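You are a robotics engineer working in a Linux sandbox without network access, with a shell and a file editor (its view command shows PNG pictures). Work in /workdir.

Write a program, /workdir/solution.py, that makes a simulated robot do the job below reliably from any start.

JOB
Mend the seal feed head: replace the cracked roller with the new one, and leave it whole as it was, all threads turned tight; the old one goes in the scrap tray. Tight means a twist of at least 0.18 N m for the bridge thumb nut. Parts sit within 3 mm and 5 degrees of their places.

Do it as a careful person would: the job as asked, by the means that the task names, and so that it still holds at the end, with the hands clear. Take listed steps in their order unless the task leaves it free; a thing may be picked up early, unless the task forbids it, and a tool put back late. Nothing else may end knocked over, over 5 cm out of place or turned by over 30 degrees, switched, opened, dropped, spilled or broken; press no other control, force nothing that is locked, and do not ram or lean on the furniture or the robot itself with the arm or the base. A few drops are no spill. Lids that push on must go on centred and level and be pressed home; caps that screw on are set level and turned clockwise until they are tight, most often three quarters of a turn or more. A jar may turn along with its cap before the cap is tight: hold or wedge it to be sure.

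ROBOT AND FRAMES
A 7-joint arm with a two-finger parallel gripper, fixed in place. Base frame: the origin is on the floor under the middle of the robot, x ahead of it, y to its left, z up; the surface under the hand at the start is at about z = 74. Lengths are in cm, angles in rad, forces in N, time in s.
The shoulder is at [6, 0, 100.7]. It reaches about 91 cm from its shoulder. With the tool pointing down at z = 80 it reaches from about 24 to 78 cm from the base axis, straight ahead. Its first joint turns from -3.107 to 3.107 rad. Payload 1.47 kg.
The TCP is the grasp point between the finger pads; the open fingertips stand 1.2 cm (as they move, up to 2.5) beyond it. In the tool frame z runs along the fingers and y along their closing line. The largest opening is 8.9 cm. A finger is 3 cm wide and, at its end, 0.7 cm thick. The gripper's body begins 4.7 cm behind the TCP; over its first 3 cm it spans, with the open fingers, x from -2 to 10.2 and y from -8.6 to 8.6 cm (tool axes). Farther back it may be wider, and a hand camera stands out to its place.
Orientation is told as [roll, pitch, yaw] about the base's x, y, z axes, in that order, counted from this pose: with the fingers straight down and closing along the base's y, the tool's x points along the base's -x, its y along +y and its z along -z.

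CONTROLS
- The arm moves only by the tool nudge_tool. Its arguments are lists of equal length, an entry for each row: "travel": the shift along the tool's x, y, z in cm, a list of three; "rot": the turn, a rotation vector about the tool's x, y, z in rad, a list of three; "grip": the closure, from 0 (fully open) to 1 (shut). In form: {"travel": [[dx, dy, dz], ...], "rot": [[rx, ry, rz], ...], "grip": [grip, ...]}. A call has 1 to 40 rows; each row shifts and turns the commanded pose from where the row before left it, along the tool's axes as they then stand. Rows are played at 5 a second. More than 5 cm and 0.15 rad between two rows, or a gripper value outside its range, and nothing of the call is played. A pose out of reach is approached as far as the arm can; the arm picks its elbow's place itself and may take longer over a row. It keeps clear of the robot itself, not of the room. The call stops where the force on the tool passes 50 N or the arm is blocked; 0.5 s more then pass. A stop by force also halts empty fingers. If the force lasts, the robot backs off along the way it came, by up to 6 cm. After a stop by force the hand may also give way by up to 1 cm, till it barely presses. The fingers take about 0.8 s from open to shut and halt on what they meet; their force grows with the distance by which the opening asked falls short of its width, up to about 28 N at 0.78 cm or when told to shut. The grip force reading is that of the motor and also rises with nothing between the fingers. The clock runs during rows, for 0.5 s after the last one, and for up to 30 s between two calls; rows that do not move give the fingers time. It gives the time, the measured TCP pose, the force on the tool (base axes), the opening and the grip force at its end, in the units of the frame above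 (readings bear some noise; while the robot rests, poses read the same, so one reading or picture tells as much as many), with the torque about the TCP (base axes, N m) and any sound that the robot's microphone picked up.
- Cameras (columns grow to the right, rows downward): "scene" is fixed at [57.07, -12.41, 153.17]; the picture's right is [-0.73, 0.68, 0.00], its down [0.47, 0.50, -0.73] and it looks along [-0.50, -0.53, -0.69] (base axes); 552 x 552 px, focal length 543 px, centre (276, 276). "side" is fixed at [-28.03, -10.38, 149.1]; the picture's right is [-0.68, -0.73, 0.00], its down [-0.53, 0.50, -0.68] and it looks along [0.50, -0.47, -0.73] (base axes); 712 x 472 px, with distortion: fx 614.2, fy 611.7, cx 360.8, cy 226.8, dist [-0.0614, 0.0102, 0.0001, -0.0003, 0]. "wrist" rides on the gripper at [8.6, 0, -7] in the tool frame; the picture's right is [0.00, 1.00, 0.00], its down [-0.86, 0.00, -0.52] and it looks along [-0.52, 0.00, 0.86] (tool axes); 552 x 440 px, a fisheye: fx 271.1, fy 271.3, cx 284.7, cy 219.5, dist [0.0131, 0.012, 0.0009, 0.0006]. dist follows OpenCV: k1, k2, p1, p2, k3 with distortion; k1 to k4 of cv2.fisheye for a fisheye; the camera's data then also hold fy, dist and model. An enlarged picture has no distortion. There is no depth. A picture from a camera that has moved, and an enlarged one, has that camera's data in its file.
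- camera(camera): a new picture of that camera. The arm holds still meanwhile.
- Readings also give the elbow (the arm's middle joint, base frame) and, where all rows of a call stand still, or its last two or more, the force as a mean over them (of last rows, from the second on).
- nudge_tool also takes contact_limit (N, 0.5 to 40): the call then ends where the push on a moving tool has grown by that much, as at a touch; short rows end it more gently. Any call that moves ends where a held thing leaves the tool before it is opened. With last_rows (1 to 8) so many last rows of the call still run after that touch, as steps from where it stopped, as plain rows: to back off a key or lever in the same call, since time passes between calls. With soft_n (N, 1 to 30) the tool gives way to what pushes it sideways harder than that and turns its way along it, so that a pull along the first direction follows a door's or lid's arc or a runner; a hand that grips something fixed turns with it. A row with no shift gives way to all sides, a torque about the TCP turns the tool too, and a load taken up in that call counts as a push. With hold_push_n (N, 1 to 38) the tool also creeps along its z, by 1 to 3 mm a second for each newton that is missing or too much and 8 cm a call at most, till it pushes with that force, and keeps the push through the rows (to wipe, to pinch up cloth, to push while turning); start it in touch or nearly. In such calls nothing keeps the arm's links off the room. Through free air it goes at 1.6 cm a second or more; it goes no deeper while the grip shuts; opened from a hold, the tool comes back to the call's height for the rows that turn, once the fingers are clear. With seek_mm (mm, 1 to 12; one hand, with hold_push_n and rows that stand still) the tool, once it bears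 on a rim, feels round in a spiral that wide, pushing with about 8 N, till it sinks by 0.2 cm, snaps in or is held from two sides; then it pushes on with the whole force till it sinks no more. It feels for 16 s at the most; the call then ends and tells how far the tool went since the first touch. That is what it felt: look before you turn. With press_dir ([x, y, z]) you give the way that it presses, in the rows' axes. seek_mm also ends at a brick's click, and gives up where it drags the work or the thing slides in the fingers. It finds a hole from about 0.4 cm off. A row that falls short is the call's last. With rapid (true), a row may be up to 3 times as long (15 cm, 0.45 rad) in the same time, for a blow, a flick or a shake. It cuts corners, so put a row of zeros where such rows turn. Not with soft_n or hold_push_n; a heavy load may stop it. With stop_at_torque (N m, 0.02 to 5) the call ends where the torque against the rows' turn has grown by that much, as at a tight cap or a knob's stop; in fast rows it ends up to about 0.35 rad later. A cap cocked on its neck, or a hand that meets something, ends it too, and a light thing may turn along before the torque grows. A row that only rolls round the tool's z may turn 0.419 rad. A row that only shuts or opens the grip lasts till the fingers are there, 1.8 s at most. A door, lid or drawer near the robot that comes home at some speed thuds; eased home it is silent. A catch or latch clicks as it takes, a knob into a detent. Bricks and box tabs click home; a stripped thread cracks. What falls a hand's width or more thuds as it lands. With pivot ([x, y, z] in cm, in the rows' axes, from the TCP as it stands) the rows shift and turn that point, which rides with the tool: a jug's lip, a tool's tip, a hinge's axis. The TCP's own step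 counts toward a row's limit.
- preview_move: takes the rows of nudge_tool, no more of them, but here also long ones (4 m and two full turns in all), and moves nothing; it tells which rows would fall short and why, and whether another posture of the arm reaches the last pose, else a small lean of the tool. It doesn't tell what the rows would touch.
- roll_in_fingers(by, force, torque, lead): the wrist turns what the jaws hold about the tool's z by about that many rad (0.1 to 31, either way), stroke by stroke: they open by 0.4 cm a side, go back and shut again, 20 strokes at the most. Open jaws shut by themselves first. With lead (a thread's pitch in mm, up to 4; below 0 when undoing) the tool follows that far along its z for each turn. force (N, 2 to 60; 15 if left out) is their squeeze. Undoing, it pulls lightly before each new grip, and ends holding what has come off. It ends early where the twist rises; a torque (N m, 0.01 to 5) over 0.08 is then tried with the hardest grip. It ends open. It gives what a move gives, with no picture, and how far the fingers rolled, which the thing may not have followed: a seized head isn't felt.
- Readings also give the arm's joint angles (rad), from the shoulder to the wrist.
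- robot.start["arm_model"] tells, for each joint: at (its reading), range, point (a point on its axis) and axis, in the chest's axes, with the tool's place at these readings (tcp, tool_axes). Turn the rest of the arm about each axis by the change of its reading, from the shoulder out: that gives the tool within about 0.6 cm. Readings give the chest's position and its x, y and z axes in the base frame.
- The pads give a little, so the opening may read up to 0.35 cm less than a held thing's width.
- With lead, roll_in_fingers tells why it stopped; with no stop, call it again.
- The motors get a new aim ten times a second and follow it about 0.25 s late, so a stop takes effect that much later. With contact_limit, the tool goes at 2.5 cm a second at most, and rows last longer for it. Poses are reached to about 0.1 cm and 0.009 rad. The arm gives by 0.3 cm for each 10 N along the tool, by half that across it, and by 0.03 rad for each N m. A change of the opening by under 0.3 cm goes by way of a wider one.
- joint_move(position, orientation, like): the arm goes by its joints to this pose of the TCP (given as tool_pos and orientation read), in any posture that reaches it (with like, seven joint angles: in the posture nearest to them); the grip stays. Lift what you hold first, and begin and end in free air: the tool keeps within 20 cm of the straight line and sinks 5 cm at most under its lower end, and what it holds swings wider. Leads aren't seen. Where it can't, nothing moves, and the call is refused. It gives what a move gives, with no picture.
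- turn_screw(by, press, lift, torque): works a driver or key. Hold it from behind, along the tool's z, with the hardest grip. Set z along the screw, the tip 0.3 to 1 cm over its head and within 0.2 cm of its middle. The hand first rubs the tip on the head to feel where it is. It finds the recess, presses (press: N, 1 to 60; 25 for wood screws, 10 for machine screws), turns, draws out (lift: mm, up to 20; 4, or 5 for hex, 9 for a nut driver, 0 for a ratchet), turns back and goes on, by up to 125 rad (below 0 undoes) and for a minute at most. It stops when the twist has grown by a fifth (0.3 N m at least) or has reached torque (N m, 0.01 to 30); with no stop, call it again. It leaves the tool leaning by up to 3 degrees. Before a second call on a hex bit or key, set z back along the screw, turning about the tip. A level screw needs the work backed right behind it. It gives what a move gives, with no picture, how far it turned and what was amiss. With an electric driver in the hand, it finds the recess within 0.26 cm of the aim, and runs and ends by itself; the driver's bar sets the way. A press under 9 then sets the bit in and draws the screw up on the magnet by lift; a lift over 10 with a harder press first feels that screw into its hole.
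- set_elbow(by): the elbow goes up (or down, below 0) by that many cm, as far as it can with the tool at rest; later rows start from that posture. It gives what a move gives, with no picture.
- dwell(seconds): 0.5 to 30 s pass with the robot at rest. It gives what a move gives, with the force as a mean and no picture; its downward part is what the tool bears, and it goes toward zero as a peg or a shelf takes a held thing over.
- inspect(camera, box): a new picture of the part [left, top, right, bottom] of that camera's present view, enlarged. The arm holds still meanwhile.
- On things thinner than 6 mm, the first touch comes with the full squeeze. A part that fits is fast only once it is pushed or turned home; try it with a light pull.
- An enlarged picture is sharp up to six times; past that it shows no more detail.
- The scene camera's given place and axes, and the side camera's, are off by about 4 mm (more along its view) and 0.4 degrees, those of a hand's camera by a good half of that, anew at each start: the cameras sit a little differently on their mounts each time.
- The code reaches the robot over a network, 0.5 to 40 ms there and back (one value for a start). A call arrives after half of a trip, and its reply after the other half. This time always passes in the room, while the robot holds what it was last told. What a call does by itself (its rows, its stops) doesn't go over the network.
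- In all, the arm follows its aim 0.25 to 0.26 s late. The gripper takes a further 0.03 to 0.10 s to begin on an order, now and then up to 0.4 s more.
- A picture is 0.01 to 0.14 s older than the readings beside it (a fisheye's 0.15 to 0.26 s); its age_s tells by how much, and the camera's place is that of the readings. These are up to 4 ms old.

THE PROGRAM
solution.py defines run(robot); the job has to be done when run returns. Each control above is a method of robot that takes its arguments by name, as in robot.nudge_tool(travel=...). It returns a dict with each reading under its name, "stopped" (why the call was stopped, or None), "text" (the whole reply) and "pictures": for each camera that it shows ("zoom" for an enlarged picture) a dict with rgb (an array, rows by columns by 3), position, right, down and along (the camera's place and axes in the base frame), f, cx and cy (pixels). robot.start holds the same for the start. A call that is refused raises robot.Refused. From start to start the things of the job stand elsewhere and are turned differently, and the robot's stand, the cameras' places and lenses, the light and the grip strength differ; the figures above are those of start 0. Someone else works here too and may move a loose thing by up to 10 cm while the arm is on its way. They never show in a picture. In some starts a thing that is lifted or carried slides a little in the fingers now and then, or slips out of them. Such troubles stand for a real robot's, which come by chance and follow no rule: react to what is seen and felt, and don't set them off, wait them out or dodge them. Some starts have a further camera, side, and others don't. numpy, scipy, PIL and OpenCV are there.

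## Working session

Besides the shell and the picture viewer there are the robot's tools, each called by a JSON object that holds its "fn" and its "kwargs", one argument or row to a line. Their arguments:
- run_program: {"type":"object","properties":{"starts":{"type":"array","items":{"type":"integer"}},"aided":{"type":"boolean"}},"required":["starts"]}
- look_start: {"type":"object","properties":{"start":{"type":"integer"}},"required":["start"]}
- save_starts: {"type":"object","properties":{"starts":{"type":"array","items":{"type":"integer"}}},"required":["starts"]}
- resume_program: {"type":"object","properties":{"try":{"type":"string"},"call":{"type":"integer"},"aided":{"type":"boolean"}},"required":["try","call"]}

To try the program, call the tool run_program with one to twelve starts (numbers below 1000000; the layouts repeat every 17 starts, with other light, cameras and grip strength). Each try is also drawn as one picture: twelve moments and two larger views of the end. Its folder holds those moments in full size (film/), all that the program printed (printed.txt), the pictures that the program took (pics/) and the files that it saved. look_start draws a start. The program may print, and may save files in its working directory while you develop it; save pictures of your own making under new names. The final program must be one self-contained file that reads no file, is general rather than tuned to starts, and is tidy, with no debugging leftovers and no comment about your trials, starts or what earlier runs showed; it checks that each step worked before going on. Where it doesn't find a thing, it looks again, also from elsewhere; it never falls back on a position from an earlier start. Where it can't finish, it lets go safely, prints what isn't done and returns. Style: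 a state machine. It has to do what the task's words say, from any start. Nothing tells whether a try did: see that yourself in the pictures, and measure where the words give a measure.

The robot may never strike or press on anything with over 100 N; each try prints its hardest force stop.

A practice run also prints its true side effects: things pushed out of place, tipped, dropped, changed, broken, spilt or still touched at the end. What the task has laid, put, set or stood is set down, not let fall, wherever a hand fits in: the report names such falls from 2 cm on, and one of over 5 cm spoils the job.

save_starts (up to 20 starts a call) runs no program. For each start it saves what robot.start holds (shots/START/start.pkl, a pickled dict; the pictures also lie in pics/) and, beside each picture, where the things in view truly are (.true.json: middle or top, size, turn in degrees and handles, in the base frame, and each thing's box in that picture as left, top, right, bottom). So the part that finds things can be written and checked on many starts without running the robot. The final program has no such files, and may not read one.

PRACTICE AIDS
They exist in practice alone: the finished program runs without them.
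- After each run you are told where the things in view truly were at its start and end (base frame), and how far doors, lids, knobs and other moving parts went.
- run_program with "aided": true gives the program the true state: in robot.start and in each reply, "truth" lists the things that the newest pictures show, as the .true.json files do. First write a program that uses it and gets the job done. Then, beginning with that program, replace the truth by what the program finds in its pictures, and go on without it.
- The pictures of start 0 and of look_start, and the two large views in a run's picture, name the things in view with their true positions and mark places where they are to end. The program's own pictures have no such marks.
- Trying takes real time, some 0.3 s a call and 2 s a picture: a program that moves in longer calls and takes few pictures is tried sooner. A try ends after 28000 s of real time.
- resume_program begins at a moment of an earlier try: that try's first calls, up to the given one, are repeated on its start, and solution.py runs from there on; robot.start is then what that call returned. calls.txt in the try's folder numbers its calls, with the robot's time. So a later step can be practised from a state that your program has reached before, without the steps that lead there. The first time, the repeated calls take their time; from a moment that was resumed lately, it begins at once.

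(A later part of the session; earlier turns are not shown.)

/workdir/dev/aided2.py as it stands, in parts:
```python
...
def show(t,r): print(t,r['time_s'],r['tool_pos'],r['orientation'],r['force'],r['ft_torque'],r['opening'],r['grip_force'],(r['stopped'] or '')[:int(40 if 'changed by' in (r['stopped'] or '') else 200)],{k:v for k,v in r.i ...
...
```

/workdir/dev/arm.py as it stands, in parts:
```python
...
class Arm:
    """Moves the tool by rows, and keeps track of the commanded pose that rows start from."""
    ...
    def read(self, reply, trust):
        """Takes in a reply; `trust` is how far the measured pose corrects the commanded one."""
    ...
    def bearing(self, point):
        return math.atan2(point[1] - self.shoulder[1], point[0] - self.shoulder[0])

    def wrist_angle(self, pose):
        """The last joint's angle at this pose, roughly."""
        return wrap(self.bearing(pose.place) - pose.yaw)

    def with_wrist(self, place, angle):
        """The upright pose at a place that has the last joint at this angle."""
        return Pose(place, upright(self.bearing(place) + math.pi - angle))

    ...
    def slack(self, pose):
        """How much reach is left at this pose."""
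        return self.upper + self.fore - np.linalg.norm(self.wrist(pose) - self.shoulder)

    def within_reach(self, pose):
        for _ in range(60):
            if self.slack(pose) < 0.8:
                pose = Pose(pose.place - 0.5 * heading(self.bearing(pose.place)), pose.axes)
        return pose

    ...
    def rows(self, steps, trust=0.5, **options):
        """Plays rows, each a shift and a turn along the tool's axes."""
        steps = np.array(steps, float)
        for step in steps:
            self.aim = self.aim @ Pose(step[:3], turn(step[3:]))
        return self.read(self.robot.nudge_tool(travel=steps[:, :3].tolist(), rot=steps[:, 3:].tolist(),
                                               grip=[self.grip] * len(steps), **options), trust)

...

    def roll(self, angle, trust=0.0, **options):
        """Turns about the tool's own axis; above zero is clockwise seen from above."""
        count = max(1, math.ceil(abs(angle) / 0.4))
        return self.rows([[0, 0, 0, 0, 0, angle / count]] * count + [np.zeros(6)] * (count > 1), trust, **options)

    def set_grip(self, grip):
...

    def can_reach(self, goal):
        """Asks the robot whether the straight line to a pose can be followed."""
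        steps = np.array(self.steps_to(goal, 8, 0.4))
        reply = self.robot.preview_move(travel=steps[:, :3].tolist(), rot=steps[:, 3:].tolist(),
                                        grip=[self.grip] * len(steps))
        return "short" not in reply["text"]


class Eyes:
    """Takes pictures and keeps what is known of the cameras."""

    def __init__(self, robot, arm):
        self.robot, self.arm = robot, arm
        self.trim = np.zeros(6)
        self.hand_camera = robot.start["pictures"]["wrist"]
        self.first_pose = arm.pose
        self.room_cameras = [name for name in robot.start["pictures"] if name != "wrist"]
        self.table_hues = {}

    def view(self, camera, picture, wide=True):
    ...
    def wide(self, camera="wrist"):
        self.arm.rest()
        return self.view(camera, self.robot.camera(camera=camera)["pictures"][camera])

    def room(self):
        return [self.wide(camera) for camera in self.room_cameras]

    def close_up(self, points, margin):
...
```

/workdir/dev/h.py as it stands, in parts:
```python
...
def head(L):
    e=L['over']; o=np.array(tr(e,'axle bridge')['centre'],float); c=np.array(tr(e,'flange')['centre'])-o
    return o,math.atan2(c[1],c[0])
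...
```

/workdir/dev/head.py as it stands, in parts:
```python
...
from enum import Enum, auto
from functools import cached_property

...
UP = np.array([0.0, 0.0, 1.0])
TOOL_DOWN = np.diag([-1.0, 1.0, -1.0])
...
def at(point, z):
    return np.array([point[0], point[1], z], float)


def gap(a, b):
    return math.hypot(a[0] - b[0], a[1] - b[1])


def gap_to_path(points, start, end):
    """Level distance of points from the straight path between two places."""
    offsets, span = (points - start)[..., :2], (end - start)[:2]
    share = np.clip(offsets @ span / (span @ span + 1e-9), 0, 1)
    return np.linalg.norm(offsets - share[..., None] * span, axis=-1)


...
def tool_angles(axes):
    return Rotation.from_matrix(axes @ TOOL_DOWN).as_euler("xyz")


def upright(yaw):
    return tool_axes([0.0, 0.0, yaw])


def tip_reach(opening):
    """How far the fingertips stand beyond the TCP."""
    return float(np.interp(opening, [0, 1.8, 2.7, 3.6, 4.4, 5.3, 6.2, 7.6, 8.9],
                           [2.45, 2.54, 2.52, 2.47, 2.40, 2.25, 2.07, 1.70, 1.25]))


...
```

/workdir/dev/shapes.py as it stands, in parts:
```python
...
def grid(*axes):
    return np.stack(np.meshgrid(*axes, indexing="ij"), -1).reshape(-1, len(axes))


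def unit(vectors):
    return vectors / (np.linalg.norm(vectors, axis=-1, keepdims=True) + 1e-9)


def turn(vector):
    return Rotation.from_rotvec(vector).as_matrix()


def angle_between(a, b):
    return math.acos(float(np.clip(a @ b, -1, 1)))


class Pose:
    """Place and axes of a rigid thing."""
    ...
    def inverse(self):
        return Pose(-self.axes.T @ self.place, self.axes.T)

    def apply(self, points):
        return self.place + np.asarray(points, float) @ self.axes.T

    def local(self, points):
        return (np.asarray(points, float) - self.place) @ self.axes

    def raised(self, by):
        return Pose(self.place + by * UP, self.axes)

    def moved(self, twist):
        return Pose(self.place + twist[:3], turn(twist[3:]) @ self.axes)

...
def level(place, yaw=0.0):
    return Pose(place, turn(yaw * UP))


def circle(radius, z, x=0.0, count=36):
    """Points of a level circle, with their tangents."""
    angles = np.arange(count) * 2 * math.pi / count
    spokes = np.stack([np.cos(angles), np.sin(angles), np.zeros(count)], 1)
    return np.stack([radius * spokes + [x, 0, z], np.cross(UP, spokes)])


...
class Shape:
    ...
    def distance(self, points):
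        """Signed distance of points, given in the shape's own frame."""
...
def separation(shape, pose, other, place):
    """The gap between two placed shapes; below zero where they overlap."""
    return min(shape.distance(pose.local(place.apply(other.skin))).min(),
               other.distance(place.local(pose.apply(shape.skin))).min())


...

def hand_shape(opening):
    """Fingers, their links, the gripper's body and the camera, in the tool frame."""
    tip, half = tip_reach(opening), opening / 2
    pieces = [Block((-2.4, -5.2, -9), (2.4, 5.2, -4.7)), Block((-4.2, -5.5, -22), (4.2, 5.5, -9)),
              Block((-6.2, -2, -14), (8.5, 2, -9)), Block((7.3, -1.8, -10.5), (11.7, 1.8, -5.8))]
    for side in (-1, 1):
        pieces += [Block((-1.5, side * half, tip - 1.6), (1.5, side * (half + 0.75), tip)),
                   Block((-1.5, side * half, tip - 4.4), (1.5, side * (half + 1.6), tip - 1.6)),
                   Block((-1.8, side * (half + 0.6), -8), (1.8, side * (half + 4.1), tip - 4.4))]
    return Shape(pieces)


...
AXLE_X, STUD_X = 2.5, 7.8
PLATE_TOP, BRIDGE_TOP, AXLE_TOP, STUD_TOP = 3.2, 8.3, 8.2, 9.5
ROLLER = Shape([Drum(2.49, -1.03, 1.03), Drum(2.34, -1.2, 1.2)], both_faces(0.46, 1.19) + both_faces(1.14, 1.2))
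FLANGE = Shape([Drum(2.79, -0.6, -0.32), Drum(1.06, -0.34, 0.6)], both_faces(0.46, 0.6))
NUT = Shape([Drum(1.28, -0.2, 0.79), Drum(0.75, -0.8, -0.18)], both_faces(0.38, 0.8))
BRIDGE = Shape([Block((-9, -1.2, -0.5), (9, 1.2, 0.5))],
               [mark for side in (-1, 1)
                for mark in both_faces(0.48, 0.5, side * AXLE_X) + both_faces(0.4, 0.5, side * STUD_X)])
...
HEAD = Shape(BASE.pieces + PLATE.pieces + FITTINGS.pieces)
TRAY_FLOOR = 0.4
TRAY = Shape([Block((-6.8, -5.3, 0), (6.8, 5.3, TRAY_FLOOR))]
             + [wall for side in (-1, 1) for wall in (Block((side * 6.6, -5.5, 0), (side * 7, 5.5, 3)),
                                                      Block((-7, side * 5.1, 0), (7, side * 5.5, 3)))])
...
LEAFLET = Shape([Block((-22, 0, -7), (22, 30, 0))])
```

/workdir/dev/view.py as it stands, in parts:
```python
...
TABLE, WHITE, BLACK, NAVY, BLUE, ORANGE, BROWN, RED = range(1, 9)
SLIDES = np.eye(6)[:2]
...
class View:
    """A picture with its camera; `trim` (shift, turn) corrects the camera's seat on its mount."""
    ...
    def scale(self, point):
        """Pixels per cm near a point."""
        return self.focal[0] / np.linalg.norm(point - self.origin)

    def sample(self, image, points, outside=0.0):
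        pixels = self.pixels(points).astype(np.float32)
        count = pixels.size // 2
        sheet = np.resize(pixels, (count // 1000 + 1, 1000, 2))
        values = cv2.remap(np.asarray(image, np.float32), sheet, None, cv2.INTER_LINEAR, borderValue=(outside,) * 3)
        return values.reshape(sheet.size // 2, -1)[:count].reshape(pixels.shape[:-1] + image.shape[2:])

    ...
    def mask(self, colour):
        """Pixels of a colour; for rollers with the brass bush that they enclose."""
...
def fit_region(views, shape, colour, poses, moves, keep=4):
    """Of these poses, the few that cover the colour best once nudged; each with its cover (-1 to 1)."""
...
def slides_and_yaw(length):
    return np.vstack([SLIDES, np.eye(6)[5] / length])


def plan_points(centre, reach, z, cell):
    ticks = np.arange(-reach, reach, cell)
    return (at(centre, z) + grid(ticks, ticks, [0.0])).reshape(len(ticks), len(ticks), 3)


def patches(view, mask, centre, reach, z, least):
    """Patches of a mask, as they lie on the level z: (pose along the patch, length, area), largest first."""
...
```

```bash
cd /workdir/dev; python3 - <<'E'
import re
s=open('arm.py').read()
a=s.index('    def can_reach'); b=s.index('class Eyes')
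s=s[:a].rstrip('\n')+'\n\n\n'+s[b:]
s=s.replace('''    def roll(self, angle, trust=0.0, **options):
        """Turns about the tool's own axis; above zero is clockwise seen from above."""
        count = max(1, math.ceil(abs(angle) / 0.4))
        return self.rows([[0, 0, 0, 0, 0, angle / count]] * count + [np.zeros(6)] * (count > 1), trust, **options)
''','''    def roll(self, angle, about=(0, 0, 0), trust=0.0, **options):
        """Turns about the tool's z through a point of the tool frame; above zero is clockwise seen from above."""
        count = max(1, math.ceil(abs(angle) / 0.4))
        twist = UP * angle / count
        row = np.r_[about - turn(twist) @ about, twist]
        return self.rows([row] * count + [np.zeros(6)] * (count > 1), trust, **options)

    def swing(self, pose):
        """Goes by the joints, elbow up."""
        like = [self.bearing(pose.place), 0.3, 0.0, 1.4, 0.0, 1.4, self.wrist_angle(pose)]
        return self.read(self.robot.joint_move(position=pose.place.tolist(),
                                               orientation=tool_angles(pose.axes).tolist(), like=like), 1.0)
''')
s=s.replace('''        self.room_cameras = [name for name in robot.start["pictures"] if name != "wrist"]
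        self.table_hues = {}
''','''        self.cameras = sorted(robot.start["pictures"])
        self.table_hues = {}
        self.first_views = [self.view(camera, robot.start["pictures"][camera]) for camera in self.cameras]
''')
s=s.replace('''    def room(self):
        return [self.wide(camera) for camera in self.room_cameras]
''','''    def all_round(self):
        """A view from each camera, the hand's last."""
        return [self.wide(camera) for camera in self.cameras]
''')
open('arm.py','w').write(s)
s=open('shapes.py').read()
s=s.replace('def hand_shape(opening):','@lru_cache\ndef hand_shape(opening):')
open('shapes.py','w').write(s)
s=open('head.py').read()
s=s.replace('import cached_property','import cached_property, lru_cache')
open('head.py','w').write(s)
E
cat >> view.py <<'E'


def calibrate(sightings, head):
    """The hand camera's trim and the head's pose that best explain pictures of the holes, and the misfit left."""
    holes = np.array([[-AXLE_X, 0, BRIDGE_TOP], [AXLE_X, 0, BRIDGE_TOP]])
    leeway = np.array([0.25] * 3 + [0.004] * 3)

    def placed(values):
        return head.moved(values[6:] @ slides_and_yaw(1))

    def misfits(values):
        points = placed(values).apply(holes)
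        views = [View(picture, values[:6]) for picture, _ in sightings]
        return np.ravel([(view.pixels(points) - pixels) / view.scale(points[0])
                         for view, (_, pixels) in zip(views, sightings)])

    values = least_squares(lambda values: np.r_[misfits(values) / 0.025, values[:6] / leeway], np.zeros(9)).x
    return values[:6], placed(values), np.abs(misfits(values)).max()


def find_tray(views, centre, table):
    """The red tray's pose; None if it doesn't show."""
    poses = [level(at(patch.place, table), yaw) for view in views
             for patch, _, _ in patches(view, view.mask(RED), centre, 60, table + 1.5, 40)[:2]
             for yaw in np.arange(0, math.pi, 0.26)]
    if not poses:
        return None
    pose, cover = fit_region(views, TRAY, RED, poses, slides_and_yaw(7), keep=2)[0]
    return pose if cover > 0.5 else None
E
cat > bench.py <<'E'


# ---------------------------------------------------------------- what is on the bench, and plans made on that

TABLE_HEIGHT = 74.0
CRUISE, HOVER = 14.5, 5.0
FLIP = Pose([0, 0, 0], turn([math.pi, 0, 0]))


@dataclass(frozen=True)
class Grip:
    """A way to hold a part: at a point, across one of its axes (None: any diameter), the tips `bite` past it."""
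    point: tuple
    across: object
    width: float
    bite: float
    cost: float = 0.0


@dataclass(frozen=True)
class Kind:
    """What like parts share. The first grip is the plain one, with which a part is put on its pin."""
    shape: Shape
    half_height: float
    seat_height: float
    pin_top: float
    two_faced: bool
    grips: tuple


ROLLERS = Kind(ROLLER, 1.2, 4.7, AXLE_TOP, True, (Grip((0, 0, 0), None, 5.0, 0.75), Grip((0, 0, 0), 2, 2.4, 0.8, 1)))
FLANGES = Kind(FLANGE, 0.6, 6.5, AXLE_TOP, False,
               (Grip((0, 0, 0.25), None, 2.1, 0.36), Grip((0, 0, -0.46), None, 5.6, 0.5, 1),
                Grip((0, 0, 0), 2, 1.2, 0.6, 2)))
NUTS = Kind(NUT, 0.8, 9.1, STUD_TOP, False, (Grip((0, 0, 0.3), None, 2.55, 0.79), Grip((0, 0, 0), 2, 1.6, 0.6, 2)))
BRIDGES = Kind(BRIDGE, 0.5, 7.8, STUD_TOP, True,
               tuple(Grip((x, 0, 0), across, width, 0.32, abs(x) / 3)
                     for x in (0, -2, 2, -4, 4) for across, width in ((1, 2.4), (2, 1.0))))


@dataclass(eq=False)
class Part:
    name: str
    kind: Kind
    colour: int
    seat_x: float
    pose: Pose = None

    @property
    def shape(self):
        return self.kind.shape

    @property
    def slides(self):
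        """The moves that leave it lying as it lies."""
        return slides_and_yaw(9) if self.kind is BRIDGES else SLIDES

    def tool_for(self, grip, axes, shift=0.0, shallow=0.0):
        """The tool's pose for a grip with these tool axes."""
        offset = [shift, 0, tip_reach(grip.width) - grip.bite + shallow]
        return Pose(self.pose.apply(grip.point) - axes @ offset, axes)


def tool_across(line, pitch):
    """Tool axes that close along a line, and lean about it from as upright as that allows."""
    down = unit(line[2] * line - UP)
    return np.column_stack([np.cross(line, down), line, down]) @ turn([0, pitch, 0])


def righting(kind, hold):
    """How the tool has to lean to set a held part down flat, as far as it may lean; and the tilt that remains."""
    axis = hold.axes[:, 2]
    options = []
    for face in (axis, -axis) if kind.two_faced else (axis,):
        wanted = unit(np.cross(face, -UP) + [0, 1e-6, 0]) * angle_between(face, -UP)
        lean = np.clip(wanted, [-0.35, -0.65, 0], [0.35, 1.1, 0])
        options.append((turn(lean), angle_between(turn(lean) @ face, -UP)))
    return min(options, key=lambda option: option[1])


def lowest(shape, pose):
    return pose.apply(shape.skin)[:, 2].min()


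def cheapest(candidates, clearance):
    """Of (cost, plan) pairs, the plan that costs least once a tight fit is counted in; None if all collide."""
    best = (math.inf, None)
    for cost, plan in sorted(candidates, key=lambda candidate: candidate[0])[:1500]:
        if cost >= best[0]:
            break
        room = clearance(plan)
        cost += 2.5 * max(0.0, 1.2 - room)
        if room > 0.1 and cost < best[0]:
            best = (cost, plan)
    return best[1]


class Bench:
    """Where things are believed to be, and where the hand can go among them."""

    def __init__(self, arm):
        self.arm = arm
        self.head = self.tray = self.leaflet = self.cells = self.bare = None
        self.nuts = [Part("first nut", NUTS, BLACK, STUD_X), Part("second nut", NUTS, BLACK, -STUD_X)]
        self.bridge, self.flange = Part("bridge", BRIDGES, BLUE, 0), Part("flange", FLANGES, WHITE, AXLE_X)
        self.old, self.new = Part("cracked roller", ROLLERS, BROWN, AXLE_X), Part("new roller", ROLLERS, ORANGE, AXLE_X)
        self.parts = self.nuts + [self.bridge, self.flange, self.old, self.new]

    @property
    def table(self):
        return self.head.place[2]

    @property
    def work_axes(self):
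        """The upright tool whose fingers close across the head."""
        poses = [Pose(self.head.place, upright(self.head.yaw + half)) for half in (0, math.pi)]
        return min(poses, key=lambda pose: abs(self.arm.wrist_angle(pose))).axes

    def seat(self, part):
        return self.head @ Pose([part.seat_x, 0, part.kind.seat_height])

    def on_pin(self, part):
        offset = part.pose.place - self.seat(part).place
        return math.hypot(*offset[:2]) < 0.35 and -0.3 < offset[2] < 5 and part.pose.axes[2, 2] > 0.99

    def in_tray(self, part):
        return bool((np.abs(self.tray.local(part.pose.place)) < [4.6, 3.1, 2.0]).all())

    def things(self, but=None):
        known = [(HEAD, self.head), (TRAY, self.tray), (LEAFLET, self.leaflet)]
        known += [(part.shape, part.pose) for part in self.parts if part is not but]
        return [(shape, pose) for shape, pose in known if pose is not None]

    def clearance(self, shape, pose, but=None):
        return min(separation(shape, pose, *thing) for thing in self.things(but))

    def hand_clearance(self, tool, opening, part):
        """The room that hand and forearm have on their way down to this pose."""
        hand, forearm = hand_shape(round(opening, 1)), self.arm.forearm(tool)
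        room = min(self.clearance(hand, tool.raised(height), part) for height in (0, 2, 4))
        return min([room] + [shape.distance(pose.local(forearm)).min() - 5 for shape, pose in self.things(part)])

    def reaches(self, tool):
        wrist = tool.apply([0, 0, -Arm.WRIST_BACK])
        return (self.arm.slack(tool.raised(HOVER)) > 0.5 and self.arm.slack(tool) > 0.5
                and abs(self.arm.wrist_angle(tool)) < 2.6 and min(gap(wrist, UP), gap(tool.place, UP)) > 26)

    def roomy(self, point):
        """Whether the hand may turn freely with its TCP here."""
        return self.leaflet is None or LEAFLET.distance(self.leaflet.local(point + 7 * UP)) > 12.5

    def stand(self, pose):
        """The pose, drawn toward the head till the hand is free, and then within reach."""
        for _ in range(40):
            if not self.roomy(pose.place) or gap(pose.place, UP) < 28:
                pose = Pose(pose.place + unit(at(self.head.place - pose.place, 0)), pose.axes)
        return self.arm.within_reach(pose)

    def lookouts(self, around):
        """Poses from which to look for something, beginning over a point."""
        places = [around] * 3 + list(self.head.apply(circle(20, 0, count=4)[0]))
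        poses = [self.arm.with_wrist(at(place, self.table + 24), angle)
                 for place, angle in zip(places, (0, 2.1, -2.1, 0, 2.1, 0, -2.1))]
        return [self.stand(pose) for pose in poses]

    def chart(self, views):
        """Notes where the views show bare table around the head."""
        self.cells = plan_points(self.head.place, 40, self.table, 1.0)
        self.bare = np.any([view.sample(view.mask(TABLE), self.cells) > 0.9 for view in views], 0)

    def shun(self, place):
        self.bare &= np.linalg.norm((self.cells - place)[..., :2], axis=-1) > 3

    def parking_spots(self, part):
        """Places of bare table for a part: (cost, point). Near the head is good, under a carrying path is not."""
        room = cv2.distanceTransform(np.pad(self.bare, 1).astype(np.uint8), cv2.DIST_L2, 5)[1:-1, 1:-1][::2, ::2]
        cells = self.cells[::2, ::2]
        cost = 0.1 * np.linalg.norm(cells - self.head.place, axis=-1) + 0.3 * np.maximum(0, part.shape.radius + 5 - room)
        for end in (self.tray, self.new.pose):
            cost += np.maximum(0, 1 - gap_to_path(cells, self.head.place, end.place) / 7)
        usable = room > min(part.shape.radius + 2.5, 7)
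        return sorted(zip(cost[usable], cells[usable]), key=lambda spot: spot[0])[:250]

    def tray_spots(self):
        return [(0.5 * math.hypot(*offset[:2]), self.tray.apply(offset))
                for offset in grid([-2, 0, 2], [-1, 0, 1], [TRAY_FLOOR])]

    def plan_set_down(self, part, hold, opening, spots, margin):
        """The tool's pose at which the held part, or else a fingertip, touches down on one of the spots."""
        lean, _ = righting(part.kind, hold)
        hand = hand_shape(round(opening, 1))
        candidates = []
        for swing in np.arange(-5, 7) * math.pi / 6:
            axes = turn(swing * UP) @ self.work_axes @ lean
            origin = Pose(-axes @ hold.place, axes)
            height = -min(lowest(part.shape, origin @ hold), lowest(hand, origin))
            for cost, spot in spots:
                tool = Pose(origin.place + spot + height * UP, axes)
                if self.reaches(tool):
                    strain = 0.3 * max(0.0, 5 - self.arm.slack(self.arm.with_wrist(at(spot, self.table + CRUISE), 0)))
                    candidates.append((cost + 0.3 * abs(swing) + strain, tool))

        def clearance(tool):
            room = self.hand_clearance(tool.raised(1.3 * (margin == 0)), opening + 1.5, part)
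            return min(room, self.clearance(part.shape, tool @ hold, part) - margin) if margin else room

        return cheapest(candidates, clearance)

    def closing_lines(self, part, grip):
        """The nearly level directions in which the fingers can close for a grip."""
        axis = part.pose.axes[:, 2]
        if grip.across is not None:
            lines = [sign * part.pose.axes[:, grip.across] for sign in (1, -1)]
        else:
            first = unit(np.cross(axis, self.work_axes[:, 0] if abs(axis[2]) > 0.99 else UP))
            lines = turn(np.outer(np.arange(24) * math.pi / 12, axis)) @ first
        return [line for line in lines if abs(line[2]) < (0.3 if grip.across is None else 0.6)]

    def plan_grasp(self, part):
        """The tool's pose, the grip and the opening with which to take a part; None if there is no way."""
        plain = part.kind.grips[0]
        if self.on_pin(part):
            return part.tool_for(plain, self.work_axes), plain, plain.width + 1.7
        home = (self.seat(part).axes.T @ self.work_axes)[:, 1]
        candidates = []
        for grip in part.kind.grips:
            shut = hand_shape(grip.width)
            for line in self.closing_lines(part, grip):
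                turned = angle_between(line, part.pose.axes @ home if part.kind is BRIDGES else self.work_axes[:, 1])
                for pitch in (0, 0.15, -0.15, 0.3, -0.3, 0.45, -0.45, 0.6, -0.6, 0.85, 1.05):
                    axes = tool_across(line, pitch)
                    if not self.reaches(part.tool_for(grip, axes)):
                        continue
                    for shift, shallow in grid([0, -0.55, 0.55, -1.05, 1.05], [0, 0.3, 0.55]):
                        tool = part.tool_for(grip, axes, shift, shallow)
                        if shallow > grip.bite - 0.15 or lowest(shut, tool) < self.table + 0.1:
                            continue
                        hold = tool.inverse() @ part.pose
                        lean, tilt = righting(part.kind, hold)
                        landing = Pose([0, 0, 0], TOOL_DOWN @ lean)
                        fall = max(0.0, lowest(part.shape, landing @ hold) - lowest(shut, landing))
                        cost = (grip.cost + 6 * tilt + fall + 1.2 * abs(pitch) + 1.5 * (pitch != 0) + 3 * abs(line[2])
                                + 0.8 * abs(shift) + 2 * shallow + 0.15 * turned)
                        candidates += [(cost, (tool, grip, grip.width + 1.7)), (cost + 1, (tool, grip, grip.width + 0.9))]

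        def clearance(plan):
            tool, grip, opening = plan
            if separation(hand_shape(round(grip.width + 0.3, 1)), tool, part.shape, part.pose) < 0.05:
                return 0.0
            return self.hand_clearance(tool, opening, part)

        return cheapest(candidates, clearance)
E
```

```text
(no output)
```

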